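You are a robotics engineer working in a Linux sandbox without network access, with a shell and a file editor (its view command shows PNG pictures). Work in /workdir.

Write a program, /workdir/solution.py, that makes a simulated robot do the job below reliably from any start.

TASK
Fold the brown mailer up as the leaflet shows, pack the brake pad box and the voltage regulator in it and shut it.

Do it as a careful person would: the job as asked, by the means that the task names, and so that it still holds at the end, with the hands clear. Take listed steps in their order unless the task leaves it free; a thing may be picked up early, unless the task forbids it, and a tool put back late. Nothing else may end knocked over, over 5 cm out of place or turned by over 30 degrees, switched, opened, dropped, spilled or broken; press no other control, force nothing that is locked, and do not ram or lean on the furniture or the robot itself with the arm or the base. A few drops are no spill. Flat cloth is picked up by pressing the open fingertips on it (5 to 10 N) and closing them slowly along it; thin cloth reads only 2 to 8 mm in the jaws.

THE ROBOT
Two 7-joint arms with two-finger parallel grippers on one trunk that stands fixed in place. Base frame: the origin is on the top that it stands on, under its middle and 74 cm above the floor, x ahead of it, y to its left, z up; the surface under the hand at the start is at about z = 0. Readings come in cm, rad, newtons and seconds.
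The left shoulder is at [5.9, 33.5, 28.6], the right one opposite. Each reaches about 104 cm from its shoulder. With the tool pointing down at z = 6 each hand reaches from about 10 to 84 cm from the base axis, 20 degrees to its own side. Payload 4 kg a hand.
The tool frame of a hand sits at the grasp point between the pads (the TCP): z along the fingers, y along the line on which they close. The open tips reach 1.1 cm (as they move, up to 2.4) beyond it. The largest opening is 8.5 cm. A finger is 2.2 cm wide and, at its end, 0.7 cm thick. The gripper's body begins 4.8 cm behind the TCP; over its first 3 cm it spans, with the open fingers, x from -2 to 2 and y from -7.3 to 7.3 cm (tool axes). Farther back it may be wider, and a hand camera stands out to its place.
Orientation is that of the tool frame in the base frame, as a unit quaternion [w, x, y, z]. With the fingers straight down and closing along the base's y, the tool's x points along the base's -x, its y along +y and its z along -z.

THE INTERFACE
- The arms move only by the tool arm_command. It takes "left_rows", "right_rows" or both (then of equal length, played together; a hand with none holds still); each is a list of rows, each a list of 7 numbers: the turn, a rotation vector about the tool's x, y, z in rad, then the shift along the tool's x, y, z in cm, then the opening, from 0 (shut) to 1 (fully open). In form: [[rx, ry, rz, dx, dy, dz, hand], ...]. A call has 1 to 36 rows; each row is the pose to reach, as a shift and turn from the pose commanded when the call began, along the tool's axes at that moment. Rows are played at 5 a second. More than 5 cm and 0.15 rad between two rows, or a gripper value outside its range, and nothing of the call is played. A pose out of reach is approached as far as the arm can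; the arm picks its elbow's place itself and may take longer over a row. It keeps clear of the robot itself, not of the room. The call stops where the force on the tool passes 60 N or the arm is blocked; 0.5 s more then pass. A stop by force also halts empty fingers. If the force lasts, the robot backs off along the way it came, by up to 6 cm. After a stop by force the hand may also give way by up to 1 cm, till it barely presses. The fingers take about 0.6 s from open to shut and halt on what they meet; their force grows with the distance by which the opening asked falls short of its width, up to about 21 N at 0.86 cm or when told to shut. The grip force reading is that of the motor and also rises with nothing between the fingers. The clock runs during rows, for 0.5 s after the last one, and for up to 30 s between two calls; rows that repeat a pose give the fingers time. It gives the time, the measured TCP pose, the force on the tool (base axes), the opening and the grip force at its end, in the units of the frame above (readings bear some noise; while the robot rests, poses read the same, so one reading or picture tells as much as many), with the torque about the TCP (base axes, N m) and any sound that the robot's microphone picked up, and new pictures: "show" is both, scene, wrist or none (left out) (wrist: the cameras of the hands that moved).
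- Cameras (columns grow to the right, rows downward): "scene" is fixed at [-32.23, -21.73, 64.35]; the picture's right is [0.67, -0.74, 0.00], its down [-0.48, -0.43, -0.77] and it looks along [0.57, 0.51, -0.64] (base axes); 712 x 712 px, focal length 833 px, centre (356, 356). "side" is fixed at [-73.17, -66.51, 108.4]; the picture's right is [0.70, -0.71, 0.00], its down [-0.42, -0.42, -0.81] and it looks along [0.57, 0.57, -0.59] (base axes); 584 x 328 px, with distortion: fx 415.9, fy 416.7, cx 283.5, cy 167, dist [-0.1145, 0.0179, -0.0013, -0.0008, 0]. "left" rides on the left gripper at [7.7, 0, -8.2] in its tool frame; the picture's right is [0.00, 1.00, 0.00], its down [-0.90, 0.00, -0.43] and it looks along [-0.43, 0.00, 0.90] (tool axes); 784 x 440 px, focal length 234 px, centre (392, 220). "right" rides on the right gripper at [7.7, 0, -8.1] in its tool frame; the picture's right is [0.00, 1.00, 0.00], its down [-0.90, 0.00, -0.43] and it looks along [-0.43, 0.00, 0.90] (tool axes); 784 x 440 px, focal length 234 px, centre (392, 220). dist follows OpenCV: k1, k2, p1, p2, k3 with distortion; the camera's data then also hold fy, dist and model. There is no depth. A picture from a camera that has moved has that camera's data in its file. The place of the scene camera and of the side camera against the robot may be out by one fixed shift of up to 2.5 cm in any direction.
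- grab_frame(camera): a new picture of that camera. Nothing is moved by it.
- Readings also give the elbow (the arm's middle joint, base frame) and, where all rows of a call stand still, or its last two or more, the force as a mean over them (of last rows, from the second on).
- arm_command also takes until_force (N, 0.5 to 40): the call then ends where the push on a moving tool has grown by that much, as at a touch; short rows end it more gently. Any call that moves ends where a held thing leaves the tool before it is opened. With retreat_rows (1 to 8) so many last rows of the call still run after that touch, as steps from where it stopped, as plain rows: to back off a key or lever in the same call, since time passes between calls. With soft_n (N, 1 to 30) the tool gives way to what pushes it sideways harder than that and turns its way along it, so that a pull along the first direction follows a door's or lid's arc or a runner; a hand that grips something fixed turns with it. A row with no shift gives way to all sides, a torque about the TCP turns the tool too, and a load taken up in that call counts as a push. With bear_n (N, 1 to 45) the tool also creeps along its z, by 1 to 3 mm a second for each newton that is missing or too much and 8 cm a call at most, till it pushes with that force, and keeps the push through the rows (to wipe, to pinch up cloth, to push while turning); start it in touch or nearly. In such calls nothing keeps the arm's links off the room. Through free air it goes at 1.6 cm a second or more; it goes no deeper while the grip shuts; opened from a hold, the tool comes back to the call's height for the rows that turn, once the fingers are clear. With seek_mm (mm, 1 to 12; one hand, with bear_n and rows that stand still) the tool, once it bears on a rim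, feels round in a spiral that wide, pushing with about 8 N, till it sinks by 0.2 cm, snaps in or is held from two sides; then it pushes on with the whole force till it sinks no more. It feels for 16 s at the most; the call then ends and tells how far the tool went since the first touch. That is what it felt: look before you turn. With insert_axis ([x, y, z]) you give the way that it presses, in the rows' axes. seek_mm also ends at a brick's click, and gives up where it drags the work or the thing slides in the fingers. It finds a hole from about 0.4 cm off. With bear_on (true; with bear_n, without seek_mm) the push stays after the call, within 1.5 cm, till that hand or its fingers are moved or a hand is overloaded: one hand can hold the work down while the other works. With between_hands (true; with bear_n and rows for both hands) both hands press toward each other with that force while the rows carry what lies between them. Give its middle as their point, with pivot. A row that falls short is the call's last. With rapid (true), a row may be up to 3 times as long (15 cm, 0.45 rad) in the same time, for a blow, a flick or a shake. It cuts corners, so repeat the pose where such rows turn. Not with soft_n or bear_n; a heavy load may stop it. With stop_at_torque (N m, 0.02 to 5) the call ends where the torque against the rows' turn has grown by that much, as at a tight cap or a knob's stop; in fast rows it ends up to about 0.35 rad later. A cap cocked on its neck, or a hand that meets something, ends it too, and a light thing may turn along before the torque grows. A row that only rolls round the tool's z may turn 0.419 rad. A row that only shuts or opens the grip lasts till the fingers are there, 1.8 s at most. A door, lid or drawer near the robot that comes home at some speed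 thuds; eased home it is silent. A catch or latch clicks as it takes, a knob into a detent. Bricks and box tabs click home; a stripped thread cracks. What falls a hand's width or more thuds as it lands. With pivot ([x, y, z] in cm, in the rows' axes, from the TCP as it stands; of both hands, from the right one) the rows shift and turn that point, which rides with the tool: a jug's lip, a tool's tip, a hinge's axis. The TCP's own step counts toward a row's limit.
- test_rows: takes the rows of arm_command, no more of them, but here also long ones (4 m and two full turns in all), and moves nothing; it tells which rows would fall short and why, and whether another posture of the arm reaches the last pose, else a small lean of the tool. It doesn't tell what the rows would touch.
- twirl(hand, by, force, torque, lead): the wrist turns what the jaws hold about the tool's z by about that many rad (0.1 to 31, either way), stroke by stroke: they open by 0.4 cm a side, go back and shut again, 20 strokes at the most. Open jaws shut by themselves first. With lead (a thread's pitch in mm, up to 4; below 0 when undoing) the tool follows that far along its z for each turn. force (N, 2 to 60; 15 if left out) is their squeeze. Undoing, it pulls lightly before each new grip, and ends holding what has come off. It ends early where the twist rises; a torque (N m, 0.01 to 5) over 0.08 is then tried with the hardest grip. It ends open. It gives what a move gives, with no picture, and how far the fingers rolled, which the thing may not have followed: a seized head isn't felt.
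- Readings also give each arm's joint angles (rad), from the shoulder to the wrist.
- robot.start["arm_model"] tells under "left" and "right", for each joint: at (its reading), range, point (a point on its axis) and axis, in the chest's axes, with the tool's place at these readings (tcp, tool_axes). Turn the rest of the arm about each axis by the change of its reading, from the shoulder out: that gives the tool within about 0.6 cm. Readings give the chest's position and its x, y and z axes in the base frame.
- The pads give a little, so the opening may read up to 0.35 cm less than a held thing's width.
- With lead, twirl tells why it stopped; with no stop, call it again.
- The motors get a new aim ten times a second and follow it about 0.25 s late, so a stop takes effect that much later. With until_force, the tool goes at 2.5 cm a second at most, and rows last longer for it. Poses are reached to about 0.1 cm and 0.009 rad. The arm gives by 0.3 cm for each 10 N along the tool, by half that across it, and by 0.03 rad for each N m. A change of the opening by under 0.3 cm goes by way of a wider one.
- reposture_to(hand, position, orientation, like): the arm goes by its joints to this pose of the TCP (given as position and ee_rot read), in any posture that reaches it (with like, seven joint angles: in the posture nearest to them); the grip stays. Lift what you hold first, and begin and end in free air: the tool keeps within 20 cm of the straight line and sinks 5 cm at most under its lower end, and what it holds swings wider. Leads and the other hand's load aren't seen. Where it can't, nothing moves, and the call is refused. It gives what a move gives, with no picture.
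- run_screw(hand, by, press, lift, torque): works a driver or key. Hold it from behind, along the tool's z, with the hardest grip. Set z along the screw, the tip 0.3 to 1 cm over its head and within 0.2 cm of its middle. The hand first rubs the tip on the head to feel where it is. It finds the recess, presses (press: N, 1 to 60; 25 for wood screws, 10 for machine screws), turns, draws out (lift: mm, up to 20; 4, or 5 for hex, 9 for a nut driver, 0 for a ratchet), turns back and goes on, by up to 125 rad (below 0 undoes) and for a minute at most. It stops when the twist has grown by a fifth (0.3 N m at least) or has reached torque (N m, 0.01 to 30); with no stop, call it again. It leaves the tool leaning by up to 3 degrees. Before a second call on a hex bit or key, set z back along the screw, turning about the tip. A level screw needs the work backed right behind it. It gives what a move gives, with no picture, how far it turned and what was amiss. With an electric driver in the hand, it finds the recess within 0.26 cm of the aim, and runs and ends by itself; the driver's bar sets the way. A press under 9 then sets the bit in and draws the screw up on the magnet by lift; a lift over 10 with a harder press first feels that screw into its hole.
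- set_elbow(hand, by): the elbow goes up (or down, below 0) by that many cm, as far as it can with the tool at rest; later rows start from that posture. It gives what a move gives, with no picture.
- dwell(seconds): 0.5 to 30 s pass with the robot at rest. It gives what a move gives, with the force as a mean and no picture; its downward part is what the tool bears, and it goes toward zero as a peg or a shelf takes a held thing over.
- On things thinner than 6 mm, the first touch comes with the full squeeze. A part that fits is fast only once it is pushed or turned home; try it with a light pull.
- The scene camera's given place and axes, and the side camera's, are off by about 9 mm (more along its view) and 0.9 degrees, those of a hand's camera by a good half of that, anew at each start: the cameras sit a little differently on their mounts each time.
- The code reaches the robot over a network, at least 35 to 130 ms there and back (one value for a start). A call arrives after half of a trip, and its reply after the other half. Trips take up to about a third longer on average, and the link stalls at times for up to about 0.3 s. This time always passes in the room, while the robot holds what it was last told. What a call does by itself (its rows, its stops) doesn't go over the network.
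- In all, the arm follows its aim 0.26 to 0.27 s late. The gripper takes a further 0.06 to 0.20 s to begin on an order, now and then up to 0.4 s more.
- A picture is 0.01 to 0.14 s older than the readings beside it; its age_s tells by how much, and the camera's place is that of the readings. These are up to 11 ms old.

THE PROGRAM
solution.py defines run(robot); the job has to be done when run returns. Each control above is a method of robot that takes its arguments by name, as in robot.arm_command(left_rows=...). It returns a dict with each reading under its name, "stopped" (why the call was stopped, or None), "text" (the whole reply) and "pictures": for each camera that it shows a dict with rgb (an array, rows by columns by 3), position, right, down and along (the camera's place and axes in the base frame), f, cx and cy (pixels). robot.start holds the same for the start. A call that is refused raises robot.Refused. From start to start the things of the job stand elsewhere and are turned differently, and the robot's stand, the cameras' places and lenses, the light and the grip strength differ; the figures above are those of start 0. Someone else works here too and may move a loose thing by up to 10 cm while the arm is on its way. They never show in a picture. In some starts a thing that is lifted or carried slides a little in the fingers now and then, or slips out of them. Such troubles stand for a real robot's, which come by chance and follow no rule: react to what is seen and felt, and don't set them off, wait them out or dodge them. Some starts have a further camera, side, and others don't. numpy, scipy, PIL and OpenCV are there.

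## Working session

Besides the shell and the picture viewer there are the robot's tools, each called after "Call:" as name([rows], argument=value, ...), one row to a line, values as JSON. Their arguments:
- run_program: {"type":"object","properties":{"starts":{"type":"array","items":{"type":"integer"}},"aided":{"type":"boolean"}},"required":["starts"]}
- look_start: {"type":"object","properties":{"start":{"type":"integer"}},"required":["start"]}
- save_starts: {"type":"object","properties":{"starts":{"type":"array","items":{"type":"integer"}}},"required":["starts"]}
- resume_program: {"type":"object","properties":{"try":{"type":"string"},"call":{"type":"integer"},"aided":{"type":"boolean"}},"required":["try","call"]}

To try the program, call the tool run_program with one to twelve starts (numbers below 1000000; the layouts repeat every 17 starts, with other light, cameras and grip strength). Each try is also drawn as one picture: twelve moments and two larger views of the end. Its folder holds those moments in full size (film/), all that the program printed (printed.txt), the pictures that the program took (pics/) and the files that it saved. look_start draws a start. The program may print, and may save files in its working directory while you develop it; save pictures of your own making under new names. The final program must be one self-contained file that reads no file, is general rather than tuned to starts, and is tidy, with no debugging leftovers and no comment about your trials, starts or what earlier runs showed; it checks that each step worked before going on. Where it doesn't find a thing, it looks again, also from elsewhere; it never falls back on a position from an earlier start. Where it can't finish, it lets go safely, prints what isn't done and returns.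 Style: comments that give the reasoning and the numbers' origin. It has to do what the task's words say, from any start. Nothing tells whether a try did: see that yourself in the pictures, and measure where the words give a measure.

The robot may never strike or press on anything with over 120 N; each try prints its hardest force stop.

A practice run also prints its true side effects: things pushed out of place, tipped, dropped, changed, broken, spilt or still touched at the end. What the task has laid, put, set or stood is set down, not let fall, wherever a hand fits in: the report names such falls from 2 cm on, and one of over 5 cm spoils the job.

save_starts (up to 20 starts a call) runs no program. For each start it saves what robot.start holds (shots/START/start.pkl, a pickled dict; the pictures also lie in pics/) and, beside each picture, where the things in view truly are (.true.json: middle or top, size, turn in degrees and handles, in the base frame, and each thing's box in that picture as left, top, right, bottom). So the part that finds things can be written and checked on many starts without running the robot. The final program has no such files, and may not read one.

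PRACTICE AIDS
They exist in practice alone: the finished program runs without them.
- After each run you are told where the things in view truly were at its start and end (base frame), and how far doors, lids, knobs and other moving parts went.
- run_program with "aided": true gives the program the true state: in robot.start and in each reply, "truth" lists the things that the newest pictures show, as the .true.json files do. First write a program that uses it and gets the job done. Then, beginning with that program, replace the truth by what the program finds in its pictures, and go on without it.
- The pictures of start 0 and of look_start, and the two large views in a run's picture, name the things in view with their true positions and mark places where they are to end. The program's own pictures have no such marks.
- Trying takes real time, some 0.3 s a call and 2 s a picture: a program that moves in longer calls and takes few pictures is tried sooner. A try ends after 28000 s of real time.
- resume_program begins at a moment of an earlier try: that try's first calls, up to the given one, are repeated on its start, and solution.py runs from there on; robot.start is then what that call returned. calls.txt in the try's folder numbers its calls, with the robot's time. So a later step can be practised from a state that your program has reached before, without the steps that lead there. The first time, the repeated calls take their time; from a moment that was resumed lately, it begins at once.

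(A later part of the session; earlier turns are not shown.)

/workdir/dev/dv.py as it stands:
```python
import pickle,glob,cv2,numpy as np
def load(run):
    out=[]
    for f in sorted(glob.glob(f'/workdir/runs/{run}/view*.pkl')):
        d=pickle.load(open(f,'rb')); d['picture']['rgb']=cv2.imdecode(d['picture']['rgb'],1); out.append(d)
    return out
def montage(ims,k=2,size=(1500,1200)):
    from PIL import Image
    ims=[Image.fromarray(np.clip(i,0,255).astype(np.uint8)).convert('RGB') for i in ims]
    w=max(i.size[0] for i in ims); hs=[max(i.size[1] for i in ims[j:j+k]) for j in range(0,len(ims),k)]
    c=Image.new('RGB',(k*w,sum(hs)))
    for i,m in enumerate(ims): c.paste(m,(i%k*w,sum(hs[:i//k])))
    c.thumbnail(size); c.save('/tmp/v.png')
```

```bash
cd /workdir/dev; cat paths.py; cat dbg.py; cat B L
```

```text
# ---------------------------------------------------------------------------------------------------------------
# Poses and paths of the hands, in the mailer's frame. They follow from the cut pattern and the fingers' size.
# A crease springs back by about 40 degrees from a right angle and by about 90 from being doubled over, so
# whatever has to stand upright by itself is folded nearly flat first.

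def way(angle):
    """The direction `angle` degrees up from the mailer's x."""
    return vec(cos(angle), 0, sin(angle))


def leaning_hold(x, lean=33, yaw=0):
    """Open fingertips on the flat card. The hand leans toward the robot, which leaves the lid to the other one."""
    return tip_at([x, 0, CARD + FINGER * sin(lean)], turn(EZ, yaw) @ turn(EY, -lean) @ down(-EX), OPEN)


# Holds on the floor, each on the hand's own half, as (pose, N). Two tips far apart also keep the mailer from turning.
FLOOR_HOLD = {"left": (tip_at([2.3, 7.5, CARD], down(-EX), OPEN), 40),
              "right": (tip_at([1.5, -7.5, CARD], down(-EX), OPEN), 30)}
# Once the left side wall stands, the left hand reaches over it with shut fingers.
INNER_HOLD = (tip_at([-0.2, 4.8, CARD + 0.2], turn(EY, 4) @ turn(EX, -10) @ down(EY), 0), 35)


@dataclass
class Flap:
    """A flap that lies flat on the table. No finger gets under it, so one pushes on its cut edge and lifts it
    by friction. A slope is the fingers' angle to the table, measured from the flap's outward direction."""
    name: str
    hinge: np.ndarray   # the point of the crease at which the finger works
    out: np.ndarray     # from the crease to the edge
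    length: float
    camera: np.ndarray  # the side of the hand on which its camera has room
    gap: float
    slope: float
    push: float         # N on the edge; the crease resists with about a third of it
    sense: int = 1      # which corner of the finger leads

    def way(self, angle):
        return cos(angle) * self.out + sin(angle) * EZ

    def touch(self, angle, r, slope, depth=0.0, roll=0, yaw=0, gap=None):
        """The outer pad, or the side of the shut fingers, on the flap `r` from its crease, the tip `depth` beyond."""
        gap, axis = self.gap if gap is None else gap, np.cross(self.out, EZ)
        point = self.hinge + r * self.way(angle) + MID * self.way(angle - 90) - depth * self.way(max(angle, slope))
        Q = turn(axis, slope - 90) @ turn(EZ, self.sense * yaw) @ turn(self.out, self.sense * roll)
        aside = -self.sense * (FINGER if gap else 0.7) * axis
        return tip_at(point + aside, Q @ down(self.camera), gap, Q @ ((gap / 2 or -FINGER) * self.out + aside))

    def edge(self, height, beyond, slope=None, depth=0.0, roll=0, yaw=8):
        """At the edge when that is `height` up. The finger is yawed so that one corner bites."""
        return self.touch(np.degrees(height / self.length), self.length + beyond, slope or self.slope, depth, roll, yaw)


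TUCK_FLAP = Flap("tuck", vec(HALF_X + WALL + LID, 0, MID), EX, TUCK, -EY, gap=5, slope=84, push=9)
FRONT_FLAP = Flap("front wall", vec(-HALF_X, -2.2, MID), -EX, WALL, -EX, gap=0, slope=89, push=11)
SIDE_FLAPS = {hand: Flap(f"{hand} outer wall", vec(2.5, side * HALF_Y, MID), side * EY, SIDE_FLAP, -side * EY,
                         gap=0, slope=90, push=8.5, sense=side) for hand, side in SIDE.items()}


def tuck_from_above(flap, back, lid, slope, pull=0.0):
    """Pinching the middle of the tuck flap, with back wall, lid and tuck flap at these angles to the table."""
    crease = flap.hinge - (WALL + LID) * EX + WALL * way(back) + (LID + pull) * way(lid)
    return tip_at(crease + 2.75 * way(slope), turn(EY, 90 - slope) @ down(flap.camera), 0)


def presser(back, roll):
    """Shut tips on the outside of the back wall near its top, leaning away from the hand that holds the lid."""
    clear = MID + FINGER * abs(cos(back - 66))
    R = turn(EX, roll) @ turn(EY, 24) @ down(EX)
    return tip_at(vec(HALF_X, -2, MID + 0.7 * sin(roll)) + 5.4 * way(back) + clear * way(back - 90), R, 0)


def front_sweep(flap):
    """Pushes the front wall over till it lies on the floor."""
    return [flap.touch(a, WALL - 0.1, np.interp(a, (60, 150), (86, 64)), 1.0) for a in range(40, 181, 10)]


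# Doubles a small flap over onto its wall, as (inner tip, outer tip, place along the wall), from the crease.
SQUEEZE = [(3.0, 3.0, 0.4), (2.6, -1.5, 0.4), (2.6, -1.5, -0.8), (2.4, -0.5, -2), (2.0, -0.3, -3.3), (1.0, -0.2, -3.5)]


def ear_paths(side, end, rest):
    """Sweep an ear inward from its angle `rest`, squeeze it onto its wall, and leave. `end`: back 1, front -1."""
    # The hand comes low from the side; at the right front ear that is too near its shoulder, so it comes steeply.
    slope = 78 if side < 0 and end < 0 else 30
    out, inward = side * EY, -end * EX
    R = turn(side * EX, slope - 90) @ down(-out)
    hinge = vec(end * (HALF_X + MID), side * EAR_Y, 1.8)
    thick = FINGER * sin(slope)

    def from_side(a, y, roll=0):
        return tip_at(hinge + a * inward + y * out, turn(R[:, 2], side * end * roll) @ R, 0)

    def from_above(angle):
        point = hinge + turn(EZ, side * end * angle) @ (3.9 * out - thick * inward)
        return tip_at(point, turn(EZ, side * end * (max(angle, -25) - 90)) @ R, 0)

    def jaws(a, b, y):
        return tip_at(hinge + (a + b) / 2 * inward + (y + thick) * out + thick * EZ * np.clip(-y, 0, 1), R, a - b)

    if slope < 45:
        first = from_side(4.67 * sin(rest) - 2.1, 2.6, 45)
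        sweep = [first.back(4), first] + [from_side(*a) for a in ((-1.2, 3.5, 20), (0.6, 3.6), (2, 3), (3, 2))]
    else:
        first = from_above(rest - 20)
        sweep = [first.moved(6 * EZ), first] + [from_above(a) for a in range(-20, 81, 20)]
    squeeze = [jaws(*a) for a in SQUEEZE + 4 * [(0.4, 0.4, -3.5)]]
    leave = [jaws(*a) for a in 4 * [(1.1, -0.3, -3.5)] + [(2.6, 0.1, -2.8), (3, 0.1, -0.5), (3, 0, 2)]]
    return sweep, squeeze, leave + [leave[-1].back(6)]


def astride(side, inner, outer, shut=False):
    """The fingertips at (y, z) inside and outside a side wall; if `shut`, both at the inner point."""
    a, b = (vec(1, side * y, z) for y, z in (inner, outer))
    tilt = np.degrees(np.arctan2(inner[1] - outer[1], outer[0] - inner[0]))
    R = turn(EY, 4 * (side > 0)) @ turn(side * EX, -tilt) @ down(-EX)
    return tip_at(a, R, 0) if shut else tip_at((a + b) / 2, R, np.linalg.norm(a - b))


# The outer finger backs the outer wall (y = 8.8) while the inner one wraps the rest round its top (z = 6.3).
ROLL = [((7.7, 10.3), (11.9, 6.8)), ((6.1, 9.4), (10.3, 5.9)), ((5.1, 8), (9.3, 5)), ((4.8, 6.8), (9.1, 4.8)),
        ((5, 4.9), (9.05, 3.8)), ((5.4, 3), (9.1, 2.3)), ((6, 1.7), (9.1, 1.3)), ((6.8, 1.3), (9.1, 1.2))]
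# The same for a wall that has been rolled and has sprung half open.
ROLL_AGAIN = [((9.8, 10.4), (15.2, 4)), ((7.2, 10), (12, 4.4)), ((5.1, 8.5), (9.3, 5))] + ROLL[3:]


def rising_path(flap):
    """Pushes a side flap upright, while the hand spins a quarter turn so that it can open across the wall."""
    side, path = flap.sense, []
    for angle, depth, spin in ((15, 1.4, 0), (35, 1.6, 0), (50, 1.6, 0), (60, 1.6, 0), (70, 1.8, 30), (80, 1.8, 60),
                               (90, 1.8, 90)):
        a = flap.touch(angle, SIDE_FLAP - 0.1, 50, depth)
        path.append(Pose(a.p - spin / 90 * 1.5 * EX, turn(a.R[:, 2], side * spin) @ a.R, 0))
    return path + [astride(side, *a, shut=True) for a in ROLL[:2]]


def wall_grip(y):
    """Pinching the standing front wall, to slide the mailer by it."""
    return tip_at([-HALF_X, y, 3.5], down(-EY), 0)


def item_grip(gap, flip=0, lean=0):
    """Across an item's width, in its own frame, with the tips 0.6 cm over the table."""
    R = turn(EZ, flip) @ turn(EY, lean) @ down(-EX)
    return tip_at([0, 0, 0.6 + 0.5 * abs(sin(lean))], R, 4.5).moved(gap=gap)


def packing_pose(side, width):
    """Sets an item on one half of the floor. The gripper is nearly as wide as the mailer, so it leans to the middle."""
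    grip, tilt = item_grip(0), turn(side * EX, 22)
    return Pose(vec(0.3, side * 1.5, CARD + 0.05) + tilt @ (grip.p + side * width / 2 * EY), tilt @ grip.R, 0)


def lid_point(lid, u, back=88):
    """The point `u` up the lid; the angles are those to the table."""
    return vec(HALF_X, 0, MID) + WALL * way(back) + u * way(lid)


def tuck_from_side(side, lid=80, tuck=0, back=88, gap=0):
    """Pinching the tuck flap by its side edge; `tuck` is its angle to the lid."""
    along = way(lid + tuck)
    R = np.column_stack([along, np.cross(-side * EY, along), -side * EY])
    return tip_at(lid_point(lid, LID, back) + 4.0 * along + side * 4.4 * EY, R, 0).moved(gap=gap)


def wing_paths(side, lid=80):
    """Sweep, squeeze and leave a wing of the lid, like an ear."""
    out, up = side * EY, way(lid)
    R = np.column_stack([up, np.cross(-out, up), -out])

    def jaws(a, b, y):
        return tip_at(lid_point(lid, 5.8) + (a + b) / 2 * way(lid + 90) + (WING_Y + y) * out, R, a - b)

    sweep = [jaws(a, a, y) for a, y in ((-1.8, 8), (-1.8, 4.2), (0.6, 4.1), (2, 3.5), (3, 2.2))]
    squeeze = [jaws(*a) for a in SQUEEZE + 4 * [(0.3, 0.3, -3.5)]]
    leave = [jaws(*a) for a in 4 * [(1.1, -0.3, -3.5)] + [(4.5, -0.4, -3.0), (5.6, -0.4, -0.5), (5.6, -0.4, 3)]]
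    return sweep, squeeze, leave


def lid_work(side):
    """The poses in which a hand folds its wing and holds the tuck flap. The left one also bends the flap."""
    angles = [(80, 0), (100, 45), (120, 92)] if side > 0 else [(80, 0)]
    return sum(wing_paths(side), []) + [tuck_from_side(side, *a) for a in angles]


def fork(lid, a, angle, gap, clear=0.0):
    """The rear fingertip on the lid, `a` from the tuck's crease; the front one `angle` below the lid's plane."""
    rear = lid_point(lid, LID - a, 91) + (MID + clear) * way(lid - 90)
    return tip_at(rear + gap / 2 * way(lid + angle), turn(EY, 180 - lid - angle) @ down(-EY), gap)


# One hand shuts the lid: its rear finger drives the lid while its front finger keeps the tuck flap bent. Once
# the flap's end is behind the front wall, near 155 degrees, the front finger rises over that wall.
FORK_WIDE = fork(122, 5.5, 37, OPEN, 0.9)
CLOSING = ([fork(lid, 5.8, 43, 5.7) for lid in (124, 130, 140, 147, 151, 155)]
           + [fork(159, 5.8, 36, 5.7), fork(163, 5.8, 25, 6.1), fork(167, 5.8, 14, 7), fork(172, 5.8, 5, 7.8),
              fork(179, 5.8, -4, 7.8), fork(179, 5.8, -4, 7.8, 2.5)]
           + [fork(180, 1.8, 0, 0, clear) for clear in (3, 3, 0.3)])
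# Meanwhile the other hand's fingers stand behind the back wall, or the mailer would slide away.
PROP = [tip_at([HALF_X + MID + FINGER + x, y, z], turn(EZ, -12) @ turn(EX, -50) @ down(-EX), 0)
        for x, y, z in ((1.8, 12, 7), (1.8, 0.5, 3), (0, 0.5, 3))]


# ---------------------------------------------------------------- development hooks (not part of the final file)
import builtins, inspect, pickle, time as _time
_LOG=open('log.txt','w')
def log(*a): builtins.print(*a,file=_LOG,flush=True)
def print(*a): log('PRINT',*a); builtins.print(*a)
SHORT={'front wall':'F','back wall':'B','lid':'L','tuck flap':'T','left front ear':'lFe','right front ear':'rFe','left back ear':'lBe','right back ear':'rBe','left outer wall':'lO','left wall top':'lT','left inner wall':'lI','right outer wall':'rO','right wall top':'rT','right inner wall':'rI','left lid wing':'lW','right lid wing':'rW'}
PIV={'front wall':(-5.14,0),'back wall':(5.16,0),'left outer wall':(0.02,8.82),'right outer wall':(0.02,-8.82)}
def true_state(r):
    T={t['name']:t for t in r.get('truth',[])}
    ang={v:T['brown mailer '+k]['now'] for k,v in SHORT.items() if 'brown mailer '+k in T}
    m=T.get('brown mailer')
    if not m: return None,ang,T
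    c=np.array(m['centre'][:2]); z=np.exp(1j*np.radians(m['yaw']+90))*30
    for k,q in PIV.items():
        if 'brown mailer '+k in T:
            d=np.array(T['brown mailer '+k]['pivot'][:2])-c; z+=complex(*d)*complex(*q).conjugate()
    return np.array([c[0],c[1],np.degrees(np.angle(z))]),ang,T
_last={}
def truth_text(r):
    p,ang,T=true_state(r)
    if p is None: return ''
    s=f"box {p[0]:.1f} {p[1]:.1f} {p[2]:.0f}"+(f" tilt {T['brown mailer']['tilt']}" if T['brown mailer']['tilt'] else '')
    if s==_last.get('box'): s=''
    else: _last['box']=s
    for k,v in ang.items():
        if abs(v-_last.get(k,0))>=2: s+=f' {k}={v:.0f}'; _last[k]=v
    for k in ('brake pad box','voltage regulator','mailer leaflet'):
        if k in T:
            c=np.array(T[k]['centre'])
            if np.linalg.norm(c-_last.setdefault(k,c))>.45: s+=f" {k[:5]} {c} {T[k]['yaw']}"; _last[k]=c
    return s
def where():
    f=inspect.currentframe(); st=[]
    while f:
        if f.f_code.co_filename==where.__code__.co_filename and f.f_code.co_name not in('where','move','move_both','shift','_play','play','<lambda>','<listcomp>','_ways'): st.append(f'{f.f_code.co_name}:{f.f_lineno}')
        f=f.f_back
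    return st
def _play(self,paths,_f=Robot.play,**o):
    k=_f(self,paths,**o); n=self.now; s=f"{CALLS[0]} {where()[0]}"
    for h,p in paths.items():
        got=self.pose(h); e=got.p-p[-1].p; F=self.force(h); r=np.linalg.norm(rotvec(p[-1].R.T@got.R))
        s+=f" {h[0].upper()} {got.p.round(1)}"+(f" err{e.round(2)}" if np.linalg.norm(e)>.2 else '')+(f" rot{r:.2f}" if r>.025 else '')+(f" F{F.round()}" if np.linalg.norm(F)>2.2 else '')+f" w{got.gap:.2f}"
    extra=[l for l in n['text'].split('\n') if not l.startswith(('left_','right_','time','chest','left joints allow','right joints allow','stopped'))]
    st=(n['stopped'] or '')
    log(' ',re.sub(r'\.(?=[ \]])|(?<=[ \[]) +','',s),'touch' if 'as was asked' in st else 'STOP '+st[8:90] if st else '',' '.join(extra)[:260],'|',truth_text(n))
    return k
Robot.play=_play
def _ways(self,hand,poses,_f=Robot.ways):
    w=_f(self,hand,poses)
    if w[0][0]<.1 and where()[0].startswith('travel'): log('ROOM',hand,where()[1],round(w[0][0],2))
    return w
Robot.ways=_ways
SAVED=[]; CALLS=[0]; OVERRIDE=False; FROM=None; UPTO=None; TRUTH={}
class Counted:
    def __init__(s,r): s.r=r; s.start=r.start; s.Refused=r.Refused
    def __getattr__(s,k):
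        def f(**o):
            out=getattr(s.r,k)(**o); CALLS[0]+=1
            TRUTH.update({t['name']:t for t in out.get('truth',[])})
            if k=='reposture_to' and out['stopped']: log('REPOSTURE',out['stopped'][:150])
            return out
        return f
def truth(): return true_state({'truth':list(TRUTH.values())})
def _vinit(self,picture,camera,balls,_f=View.__init__):
    _f(self,picture,camera,balls); p=dict(picture); p['rgb']=cv2.imencode('.png',np.asarray(p['rgb'],np.uint8))[1]
    SAVED.append(dict(picture=p,cam=dict(vars(camera)),balls=balls))
View.__init__=_vinit
def true_dict():
    p,ang,T=truth()
    if p is None: return None
    return dict({k.replace(' flap','').replace('lid wing','wing'):ang.get(v,np.nan) for k,v in SHORT.items()},x=p[0],y=p[1],yaw=p[2])
ABBR={k.replace(' flap','').replace('lid wing','wing'):v for k,v in SHORT.items()}
def dump(kind,**more):
    pickle.dump(dict(more,views=SAVED[:],truth=true_dict(),things=dict(TRUTH),where=where()),open(f'{kind}{CALLS[0]:04d}.pkl','wb')); SAVED.clear()
QUAL=[0]
SEEN=[]
def fit_outline(*a,_f=fit_outline):
    out=_f(*a); QUAL.append(round(float(out[1]),2)); SEEN.append(out); return out
def _look(self,ranges=(),views=None,_f=Job.look):
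    before=dict(self.state); QUAL.clear(); SEEN.clear(); SAVED[:]=SAVED[-len(views):] if views else []; t0=_time.time()
    try: _f(self,ranges,views)
    finally: dump('look',state=before,ranges=dict(ranges))
    t=true_dict(); seen=max(SEEN,key=lambda a:a[1])[0]
    s=f"  {CALLS[0]} LOOK q{QUAL} {seen['x']:.1f} {seen['y']:.1f} {seen['yaw']:.0f} "+' '.join(f'{ABBR[k]}={seen[k]:.0f}' for k in ranges)
    if t:
        s+=' ERR '+' '.join(f"{seen[k]-t[k]:.2f}" for k in ('x','y','yaw'))+' '+' '.join(f'{ABBR[k]}{seen[k]-t[k]:+.0f}' for k in CREASES if abs(seen[k]-t[k])>(3 if k in ranges else 9))
    log(s)
Job.look=_look
def _spot(self,item,*a,_f=Job.spot_item):
    SAVED.clear(); before=vars(item.place)
    try: out=_f(self,item,*a)
    finally: dump('item',name=item.name,before=before)
    t=TRUTH.get(item.name); P=item.place
    log(f"  {CALLS[0]} ITEM {P.x:.1f} {P.y:.1f} {P.yaw}",f"ERR {P.local(t['centre'])[:2].round(2)} {(P.yaw-t['yaw']+90)%180-90}" if t else ''); return out
Job.spot_item=_spot
def _survey(self,_f=Job.survey):
    try: _f(self)
    finally: dump('survey')
    t=true_dict(); f=lambda P:f'({P.x:.1f} {P.y:.1f} {P.yaw:.0f})'
    log('  SURVEY',QUAL[-1],f(self.box),[round(float(self.state[k]-t[k]),2) for k in ('x','y','yaw')] if t else '','stands',*map(f,self.site.stands),'places',*dict.fromkeys(map(f,self.places.values())),self.dodge,*[f(i.place)+'>'+f(i.spot)+i.hand[0] for i in self.items])
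Job.survey=_survey
def plain(a):
    if isinstance(a,(Pose,Place,Camera,Site,Arm)): return (type(a).__name__,plain(dict(vars(a))))
    if isinstance(a,Item): return ('Item',plain(dict(vars(a),matcher=a.matcher.__name__)))
    if isinstance(a,dict): return {k:plain(v) for k,v in a.items()}
    return [plain(v) for v in a] if isinstance(a,list) else a
def rich(a):
    if isinstance(a,tuple) and len(a)==2 and isinstance(a[0],str) and a[0] in('Pose','Place','Camera','Item','Site','Arm'):
        o=object.__new__(globals()[a[0]]); vars(o).update(rich(a[1]))
        if a[0]=='Item': o.matcher=globals()[o.matcher]
        return o
    if isinstance(a,dict): return {k:rich(v) for k,v in a.items()}
    return [rich(v) for v in a] if isinstance(a,list) else a
def _steps(self,_f=Job.steps):
    out=_f(self)
    if FROM:
        import base64
        d=rich(pickle.loads(__import__('zlib').decompress(base64.b64decode(FROM)))); out=out[[s[0] for s in out].index(d.pop('step')):]; self.bot.aim=d.pop('aim'); CALLS[0]=d.pop('calls'); vars(self).update(d)
    return out
def _attempt(self,name,*a,_f=Job.attempt):
    pickle.dump(plain(dict({k:v for k,v in vars(self).items() if k!='bot'},aim=self.bot.aim,step=name,calls=CALLS[0])),open(f'step{CALLS[0]:04d}.pkl','wb'))
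    log('STEP',CALLS[0],name,self.bot.now['time'],round(_time.time()-_T0))
    return False if UPTO and UPTO in name else _f(self,name,*a)
Job.attempt=_attempt
def _seat(self,item,*a,_f=Job.seat):
    SAVED.clear(); out=_f(self,item,*a); P=self.bot.pose(item.hand); dump('seat',name=item.name,hand=vars(P)); t=TRUTH.get(item.name)
    log(f'  {CALLS[0]} SEAT {out:.2f}',f"true {-(t['centre']-P.p)@P.R[:,0]:.2f}" if t else ''); return out
Job.seat=_seat
Job.steps=_steps; _T0=_time.time()
def run(robot,_f=run):
    import traceback
    try: _f(Counted(robot))
    except Exception: log(traceback.format_exc()); raise
    finally:
        t=true_dict(); log('END',CALLS[0],round(_time.time()-_T0),' '.join(f'{ABBR.get(k,k)}={v:.0f}' for k,v in (t or {}).items()))
#!/usr/bin/env python3
# B [o] [from=RUN:CALL] [upto=text] : build ../solution.py with the development hooks
import sys,glob,base64,py_compile
d='/workdir/dev/'; s=''.join(open(d+f+'.py').read() for f in ('core','sight','paths','places','steps','dbg'))
for a in sys.argv[1:]:
    if a=='o': s+='OVERRIDE=True\n'
    elif a.startswith('upto='): s+=f'UPTO={a[5:]!r}\n'
    elif a.startswith('from='):
        r,c=a[5:].split(':'); s+=f"FROM={base64.b64encode(__import__('zlib').compress(open(f'/workdir/runs/{r}/step{int(c):04d}.pkl','rb').read()))!r}\n"
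    else: s+=open(d+a).read()
open('/workdir/solution.py','w').write(s); py_compile.compile('/workdir/solution.py',doraise=True)
#!/usr/bin/env python3
# L [RUN[_startN]] [a:b] : summary of the logs, or all lines of calls a..b
import sys,glob,re
a=sys.argv[1:]; last=sorted(glob.glob('/workdir/runs/*'))[-1].split('/')[-1][:3]
run=a.pop(0) if a and ':' not in a[0] else last
if run.startswith('s'): run=last+'_start'+run[1:]
for d in sorted(glob.glob(f'/workdir/runs/{run}') or glob.glob(f'/workdir/runs/{run}_*')):
    L=[re.sub(r' \| ?$','',re.sub(' +',' ',l.rstrip())) for l in open(d+'/log.txt')]; print('==',d[14:])
    if a:
        lo,hi=map(int,a[0].split(':')); n=0
        for l in L:
            m=re.match(r'(STEP)? (\d+) ',l); n=int(m[2]) if m else n
            if lo<=n<=hi and not re.match(r' \d+ (park|travel|views_from|approach):[^|]*w[\d.]+ *$',l): print(l[:230])
        continue
    E=[(max(abs(float(m[3])),abs(float(m[4])),abs(float(m[5]))/6),m[1]) for l in L for m in [re.match(r' (\d+) LOOK q(\[.*\]).* ERR (\S+) (\S+) (\S+)',l)] if m]
    Q=[(max(eval(m[2])),m[1]) for l in L for m in [re.match(r' (\d+) LOOK q(\[.*?\])',l)] if m]
    print(' steps',*[l.split()[1] for l in L if l.startswith('STEP')],'| worst looks',[(round(e,2),c) for e,c in sorted(E)[-3:]],sorted(Q)[:3])
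    for i,l in enumerate(L):
        if l.startswith(('PRINT','Traceback','REPOSTURE')) or 'Error' in l or 'out of reach' in l or 'leant' in l or 'maile [' in l or 'STOP' in l and 'left the tool' not in l: print(l[:230])
```

```bash
cd /workdir/dev; cat sight.py; cat vt.py; cat ed.py
```

```text
# ---------------------------------------------------------------------------------------------------------------
# The mailer. Its own frame has the origin under the middle of its floor, x toward the lid and y to the left.
# All sizes are measured on the flat blank, in cm.

CARD = 0.3
MID = CARD / 2
HALF_X, HALF_Y = 5.15, 8.82
WALL, LID, TUCK = 6.3, 9.96, 5.65
EAR_Y, WING_Y = 8.48, 7.7
SIDE_FLAP = 12.98
SIDE = {"left": 1, "right": -1}
ITEM_HEIGHT = 1.8
PITCH = 0.125


def cut_pattern():
    """The panels as (name, parent, outline). The crease to the parent runs from the last corner to the first."""
    def whole(half):
        return [(x, -y) for x, y in half] + half[::-1]

    def across(half):
        return half + [(-x, y) for x, y in half[::-1]]

    top, rim = HALF_X + WALL, HALF_X + WALL + LID
    ear = [(11.2, EAR_Y), (11.1, 10.7), (9.65, 13.18), (5.45, 13.18), (5.45, EAR_Y)]
    wing = [(20.75, WING_Y), (18.85, 13.04), (16, 13.04), (14.2, 11.8), (12.7, 10.25), (12, 8.9), (11.75, WING_Y)]
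    panels = [("floor", None, whole([(-HALF_X, HALF_Y), (HALF_X, HALF_Y)])),
              ("front wall", "floor", whole([(-HALF_X, EAR_Y), (-top, EAR_Y), (-top, 1.1), (-10.5, 0.5)])),
              ("back wall", "floor", whole([(HALF_X, EAR_Y), (top, EAR_Y)])),
              ("lid", "back wall", whole([(top, WING_Y), (rim, WING_Y)])),
              ("tuck", "lid", whole([(rim, 7.2), (25.35, 7.2), (26.45, 6.6), (rim + TUCK, 5.45)]))]
    for name, side in SIDE.items():
        for part, parent, outline in (("front ear", "front wall", [(-x, y) for x, y in ear]),
                                      ("back ear", "back wall", ear),
                                      ("outer wall", "floor", across([(5.3, HALF_Y), (5.3, 15.12)])),
                                      ("wall top", name + " outer wall", across([(4.85, 15.12), (4.85, 15.8)])),
                                      ("inner wall", name + " wall top", across([(4.85, 15.8), (4.55, 21.8)])),
                                      ("wing", "lid", wing)):
            panels.append((f"{name} {part}", parent, [(x, side * y) for x, y in outline]))
    return panels


class Panel:
    """One rigid piece of the blank, with points along its outline and the outward direction at each."""

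    def __init__(self, parent, outline, all_outlines):
        self.parent = parent
        self.corners = np.array([(x, y, MID) for x, y in outline])
        middle = self.corners.mean(0)
        ends = np.roll(self.corners, -1, 0)
        winding = np.sign(np.cross(self.corners - middle, ends - middle)[:, 2].sum())
        self.axis = winding * unit(self.corners[0] - self.corners[-1])
        samples = [(a + t * (b - a), winding * np.cross(unit(b - a), EZ)) for a, b in zip(self.corners, ends)
                   for t in np.linspace(0, 1, int(np.linalg.norm(b - a) / 0.6) + 2)[1:-1]]
        self.rim, self.outward = map(np.array, zip(*samples))
        self.crease = np.array([any(cv2.pointPolygonTest(np.float32(o), (x, y), False) > 0 for o in all_outlines)
                                for x, y, _ in self.rim + 0.02 * self.outward])
        self.within = (self.rim + 0.3 * (middle - self.rim))[::4]


PANELS = {name: Panel(parent, outline, [p[2] for p in cut_pattern()]) for name, parent, outline in cut_pattern()}
CREASES = list(PANELS)[1:]


def panel_frames(state):
    """Where each panel is, as (turn, shift) from the flat blank. `state` has x, y, yaw and an angle per crease."""
    frames = {"floor": (turn(EZ, state["yaw"]), vec(state["x"], state["y"], 0))}
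    for name, panel in PANELS.items():
        if panel.parent:
            R, t = frames[panel.parent]
            turned = R @ turn(panel.axis, state[name])
            frames[name] = turned, t + (R - turned) @ panel.corners[0]
    return frames


# ---------------------------------------------------------------------------------------------------------------
# Seeing.

def ramp(a, low, high):
    return np.clip((a - low) / (high - low), 0, 1)


def sample(image, pixels):
    """The image at pixels (..., 2), zero outside it."""
    return ndimage.map_coordinates(image, [pixels[..., 1], pixels[..., 0]], order=1)


class Camera:
    """What is learnt about a camera: how it is off its stated place (shift, turn), and the table's colour in it."""

    def __init__(self, shift, twist):
        self.doubt = np.repeat([shift, twist], 3)
        self.error = np.zeros(6)
        self.table = None


class View:
    """One picture, with the colours taken relative to the grey table so that the camera's cast drops out."""

    def __init__(self, picture, camera, balls):
        self.camera, self.f = camera, picture["f"]
        self.centre = vec(picture["cx"], picture["cy"]) - 0.5
        self.eye = np.array(picture["position"], float)
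        self.axes = np.array([picture[k] for k in ("right", "down", "along")], float)
        rgb = np.asarray(picture["rgb"], np.float32) + 4
        self.open = np.ones(rgb.shape[:2], np.float32)
        self.hide(balls)
        if camera.table is None:
            camera.table = self.table_colour(rgb)
        r, g, b = np.moveaxis(rgb / camera.table, 2, 0)
        self.light, self.tint = g, r - b
        r, g, b = (np.log(cv2.GaussianBlur(c, (0, 0), 0.8)) for c in (r, g, b))
        # As logarithms, kraft card has red over blue near 0.65, and green midway between them. In red print,
        # even where glare makes it pink, green is as low as blue.
        self.red = ramp(r + b - 2 * g, 0.18, 0.35) * ramp(r - g, 0.15, 0.3) * self.open
        self.card = ramp(r - b, 0.25, 0.45) * (1 - self.red) * ramp(self.light, 0.12, 0.2)
        self.grey = 1 - ramp(np.maximum(abs(r - b), abs(r - g)), 0.25, 0.4)

    def table_colour(self, rgb):
        """The table is the least warm of the large surfaces before the robot."""
        pixels = self.project(grid((-5, 40), (-25, 70), 0.5, 0))
        shown = sample(self.open, pixels) > 0.99
        colours = np.column_stack([sample(cv2.blur(rgb[..., k], (3, 3)), pixels)[shown] for k in range(3)])
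        colours = colours[colours[:, 1] > 0.5 * np.median(colours[:, 1])]
        warmth = np.log(colours[:, 0] / colours[:, 2])
        return np.median(colours[abs(warmth - np.percentile(warmth, 20)) < 0.08], 0)

    def hide(self, balls):
        """Blank out the robot."""
        for ball in balls:
            ray = ball[:3] - self.eye
            if ray @ self.axes[2] > ball[3]:
                u = unit(np.cross(ray, self.axes[1]))
                ring = [cos(a) * u + sin(a) * np.cross(unit(ray), u) for a in range(0, 360, 45)]
                outline = self.project(ball[:3] + (1.1 * ball[3] + 0.4) * np.array(ring))
                cv2.fillConvexPoly(self.open, np.int32(outline), 0)

    def project(self, points):
        error = self.camera.error
        local = ((points - self.eye) @ self.axes.T - error[:3]) @ Rot.from_rotvec(error[3:]).as_matrix()
        return self.centre + self.f * local[..., :2] / np.maximum(local[..., 2:], 0.5)

    def relative(self, hand, local):
        """Put the view into the frame in which the hand, now at the pose `hand`, has the pose `local`."""
        R = local.R @ hand.R.T
        self.eye, self.axes = local.p + R @ (self.eye - hand.p), self.axes @ R.T
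        return self

    def plan(self, image, points):
        """The image as it lies on the given points, zero where the robot hides them."""
        return sample(image * self.open, self.project(points))

    def cover(self, frames):
        """The pixels that the mailer would fill."""
        mask = np.zeros(self.open.shape, np.float32)
        for name, (R, t) in frames.items():
            cv2.fillPoly(mask, [np.int32(8 * self.project(PANELS[name].corners @ R.T + t))], 1, shift=3)
        return mask

    def outline(self, frames):
        """Points of the mailer's silhouette: {panel: flat points}, and their pixels and normals in the picture."""
        mask, flat, pixels, normals = self.cover(frames), {}, [], []
        for name, (R, t) in frames.items():
            panel = PANELS[name]
            ray = R.T @ (self.eye - t) - panel.rim
            along = np.cross(EZ, panel.outward)
            aside = np.cross(along, ray) * np.sign(ray[:, 2:])
            aside /= np.linalg.norm(aside, axis=1, keepdims=True) + 1e-9
            # A cut edge is dark, so the brown ends with the face that looks at the camera; a crease is round.
            points = panel.rim + MID * np.where(panel.crease[:, None], aside, np.sign(ray[:, 2:]) * EZ)
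            here, ahead, out = (self.project(p @ R.T + t) for p in (points, points + 0.2 * along, points + 0.2 * aside))
            normal = (ahead - here) @ [[0, 1], [-1, 0]]
            normal *= (np.sign(((out - here) * normal).sum(1)) / (np.linalg.norm(normal, axis=1) + 1e-9))[:, None]
            shown = np.all([sample(mask, out + k * normal) < 0.5 for k in (1, 3, 5)]
                           + [sample(self.open, here + k * normal) > 0.99 for k in (-4, 4)], 0)
            flat[name] = points[shown]
            pixels.append(here[shown])
            normals.append(normal[shown])
        return flat, np.vstack(pixels), np.vstack(normals)

    def card_edge(self, pixels, normals, reach):
        """How far along each normal the card ends, within `reach` pixels; NaN where it doesn't."""
        offsets = np.arange(-reach - 3, reach + 3.1, 0.5)
        line = pixels[:, None] + offsets[:, None] * normals[:, None]
        step = ndimage.correlate1d(sample(self.card, line), np.r_[np.ones(6), 0, -np.ones(6)] / 6, 1, mode="nearest")
        step *= ndimage.minimum_filter1d(sample(self.open, line), 13, 1) > 0.99
        best = np.argmax((step - 0.3 * abs(offsets) / reach)[:, 6:-6], 1) + 6
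        near = abs(offsets - offsets[best, None]) <= 2
        fall = np.maximum(0, -np.gradient(sample(self.tint, line), axis=1)) ** 2 * near + 1e-12 * near
        return np.where(step[np.arange(len(best)), best] > 0.5, fall @ offsets / fall.sum(1), np.nan)


def grid(xs, ys, pitch, z):
    x, y = np.meshgrid(np.arange(*xs, pitch), np.arange(*ys, pitch), indexing="ij")
    return np.dstack([x, y, np.full(x.shape, z)])


def search_place(views, state, reach, swing):
    """The state moved to where, within `reach` cm and `swing` degrees, it is brown inside and not around."""
    frames, pitch = panel_frames(state), max(reach / 18, 0.6)
    origin = vec(state["x"], state["y"], 0)
    shifts = grid((-reach, reach), (-reach, reach), pitch, 0).reshape(-1, 1, 3)
    yaws = np.arange(-swing, swing + 1, 4 * pitch)
    inner = np.vstack([PANELS[n].within @ R.T + t for n, (R, t) in frames.items()])
    ring = np.vstack([(PANELS[n].rim + 1.5 * PANELS[n].outward)[::3] @ R.T + t for n, (R, t) in frames.items()])
    score = np.zeros((len(yaws), len(shifts)))
    for view in views:
        vote = (2 * view.card - 1) * view.open
        outer = ring[sample(view.cover(frames), view.project(ring)) < 0.5]
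        for k, yaw in enumerate(yaws):
            for points, sign in ((inner, 1), (outer, -1)):
                score[k] += sign * sample(vote, view.project((points - origin) @ turn(EZ, yaw).T + origin + shifts)).mean(1)
    k, j = np.unravel_index(score.argmax(), score.shape)
    return dict(state, x=origin[0] + shifts[j, 0, 0], y=origin[1] + shifts[j, 0, 1], yaw=state["yaw"] + yaws[k])


def search_angles(views, state, ranges):
    """Set each crease in `ranges` to the angle that covers the most card and the least else; ties keep the old."""
    def score(name, angle):
        frames = panel_frames({**state, name: angle})
        area = sum((view.cover(frames) * vote).sum() for view, vote in zip(views, votes))
        return area / len(views) - 0.02 * abs(angle - expected[name])

    expected, middle = state, vec(state["x"], state["y"], 3)
    votes = [(2 * v.card - 1) * v.open * (np.linalg.norm(v.eye - middle) / v.f) ** 2 for v in views]
    for name in 2 * list(ranges):
        angles = [state[name], *np.arange(*ranges[name], 6.0)]
        state = {**state, name: max(angles, key=lambda angle: score(name, angle))}
    return state


def fit_outline(views, state, doubt, cameras=()):
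    """Fit the entries named in `doubt`, and the cameras' errors, to the card's edges by robust least squares.

    Gives the new state and the share of the visible outline that was found where that state has it."""
    def unpack(numbers):
        for k, camera in enumerate(cameras):
            camera.error = numbers[len(doubt) + 6 * k:][:6]
        return {**state, **dict(zip(doubt, numbers))}

    def positions(numbers):
        frames = panel_frames(unpack(numbers))
        return np.concatenate([(v.project(np.vstack([flat[n] @ R.T + t for n, (R, t) in frames.items()])) * normals).sum(1)
                               for v, (flat, _, normals) in zip(views, outlines)])

    numbers = prior = np.concatenate([[state[k] for k in doubt]] + [c.error for c in cameras])
    scale = np.concatenate([list(doubt.values())] + [c.doubt for c in cameras])
    for reach in (20, 14, 9, 6, 4, 3, 3):
        outlines = [view.outline(panel_frames(unpack(numbers))) for view in views]
        miss = np.concatenate([v.card_edge(pixels, normals, reach) for v, (_, pixels, normals) in zip(views, outlines)])
        found, miss = ~np.isnan(miss), np.nan_to_num(miss)
        now = positions(numbers)
        J = np.column_stack([(positions(numbers + 1e-3 * d) - now) * 1e3 for d in np.diag(scale)])
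        change = np.zeros(len(numbers))
        for spread in reach * vec(0.5, 0.3, 0.2):
            # Neighbouring points share their errors, so each counts for a quarter.
            weight = 0.25 * found / (spread ** 2 + (miss - J @ change) ** 2)
            change = np.linalg.solve(J.T * weight @ J + np.eye(len(numbers)), J.T @ (weight * miss) + (prior - numbers) / scale)
        numbers = numbers + change * scale
    return unpack(numbers), (found & (abs(miss) < 2)).sum() / max(len(miss), 40)


def rectangle(start, end, half_width, yaw):
    """A turned rectangle as an averaging kernel, and each cell's distance from its long axis."""
    cells = grid((-6.5, 6.51), (-6.5, 6.51), PITCH, 0)
    u, v, _ = np.moveaxis(cells @ turn(EZ, yaw), 2, 0)
    inside = ramp(np.min([u - start, end - u, half_width - abs(v)], 0), -PITCH / 2, PITCH / 2)
    return inside / inside.sum(), v


def mean_under(image, kernel):
    return cv2.filter2D(image, -1, np.float32(kernel), borderType=cv2.BORDER_CONSTANT)


def brake_box_match(view, points):
    """Its top is half red and half white, and neither lies around it."""
    red = view.plan(view.red, points)
    printed = np.maximum(red, view.plan(ramp(view.light, 1.2, 1.45) * (1 - view.card), points))

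    def match(yaw):
        top, wider = rectangle(-4.25, 4.25, 2.4, yaw)[0], rectangle(-5.25, 5.25, 3.4, yaw)[0]
        return mean_under(printed, 2.3 * (top - wider)) * ramp(mean_under(red, top), 0.1, 0.22)
    return match


def regulator_match(view, points):
    """Its six fins are bright stripes 0.8 cm apart, and its black connector sticks out at one end."""
    shade = np.log(sample(view.light, view.project(points)) + 0.15)
    stripes = np.clip((shade - cv2.GaussianBlur(shade, (0, 0), 0.4 / PITCH)) / 0.12, -1, 1)
    stripes *= view.plan(1 - view.red, points)
    dark = view.plan((1 - ramp(view.light, 0.4, 0.8)) * (1 - view.red), points)
    bright = view.plan(ramp(view.light, 1.05, 1.25), points)

    def match(yaw):
        body, across = rectangle(-2.75, 2.75, 2.4, yaw)
        fins = np.hypot(*(mean_under(stripes, 1.6 * body * wave(across / 0.8 * 360)) for wave in (sin, cos)))
        # Where the metal glints, the grooves shine too and the body is one bright patch.
        glint = mean_under(bright, 2 * (rectangle(-2.75, 2.75, 2.2, yaw)[0] - rectangle(-3.75, 3.75, 3.2, yaw)[0]))
        connector = mean_under(dark, rectangle(2.75, 4.05, 1, yaw)[0])
        return 0.7 * fins + connector * (0.3 * fins + 0.4 * np.maximum(glint, 0))
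    return match


def find_item(views, matcher, around, reach):
    """The best match of an item's top within `reach` of a point: (score, Place)."""
    def best(view, around, reach, yaws):
        points = grid(*((c - reach - 6, c + reach + 6) for c in around[:2]), PITCH, ITEM_HEIGHT)
        match = matcher(view, points)
        score, cell, yaw = max((score.max(), score.argmax(), yaw) for yaw in yaws for score in [match(yaw)])
        return score, Place(*points.reshape(-1, 3)[cell, :2], yaw), view

    _, place, view = max((best(v, around, reach, range(0, 360, 10)) for v in views), key=lambda found: found[0])
    return best(view, place.o, 1, place.yaw + np.arange(-7, 8))[:2]


def clutter(views, points):
    """Which points show something other than the grey table, by the views that are nearest to them."""
    weights = [v.plan(v.open, points) * (30 / np.linalg.norm(points - v.eye, axis=-1)) ** 8 for v in views]
    other = [sample(1 - v.grey * ramp(v.light, 0.25, 0.4), v.project(points)) for v in views]
    return np.sum(np.multiply(weights, other), 0) > 0.6 * np.sum(weights, 0)


def find_stand(views, y):
    """A stand-up card like the leaflet, within 20 cm of `y`: its foot, where the table turns white for 42 cm.

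    Gives (score, Place), with the Place's x pointing into the card. What no view shows counts neither way."""
    def best(yaw):
        points = Place(40, y, yaw)(grid((-14, 14), (-41, 41), 0.2, 0))
        white = np.max([v.plan(ramp(v.light, 1.1, 1.4) * v.grey, points) for v in views], 0)
        shown = np.max([v.plan(v.open, points) for v in views], 0)
        rise = mean_under(white, np.repeat([[-1 / 6], [1 / 3], [0]], [12, 3, 10], 0))
        score = mean_under(rise - 0.15 * shown, np.full((1, 210), 1 / 210))[:, 105:-105]
        return score.max(), Place(*points[:, 105:-105].reshape(-1, 3)[score.argmax(), :2], yaw)

    return max(map(best, range(-14, 15)), key=lambda found: found[0])
import os,sys,time,pickle,glob; os.chdir('/tmp')
for f in ('core','sight','paths','places','steps'): exec(compile(open(f'/workdir/dev/{f}.py').read(),f+'.py','exec'))
sys.path.insert(0,'/workdir/dev')
from dv import montage
def rd(f):
    d=pickle.load(open(f if f[0]=='/' else glob.glob('/workdir/runs/'+f+'*.pkl')[0],'rb')); V=[]
    for s in d['views']:
        c=Camera(1,1); vars(c).update(s['cam']); p=dict(s['picture'],rgb=cv2.imdecode(s['picture']['rgb'],1)); V.append(View(p,c,s['balls'])); V[-1].rgb=p['rgb']
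    return d,V
def overlay(v,state=None,zoom=1):
    im=v.rgb*(0.55+0.45*v.open[...,None])*1.2; im=cv2.resize(np.clip(im,0,255).astype(np.uint8),None,fx=zoom,fy=zoom,interpolation=cv2.INTER_CUBIC)
    if state:
        flat,p,n=v.outline(panel_frames(state)); m=v.card_edge(p,n,3)
        for q,e in zip(p,m): cv2.circle(im,tuple(np.int32(((q+.5)*zoom-.5)*4)),5,(0,255,0) if abs(e)<1 else (255,255,0) if abs(e)<2 else (255,0,0),-1,shift=2)
    return im
def sub(f,*pairs):
    f='/workdir/dev/'+f+'.py'; s=open(f).read()
    for a,b in zip(pairs[::2],pairs[1::2]):
        assert s.count(a)==1,(s.count(a),a)
        s=s.replace(a,b)
    open(f,'w').write(s)
def swap(f,start,end,new):
    f='/workdir/dev/'+f+'.py'; s=open(f).read(); a=s.index(start); b=s.index(end,a+1) if end else len(s)
    open(f,'w').write(s[:a]+new+s[b:])
```

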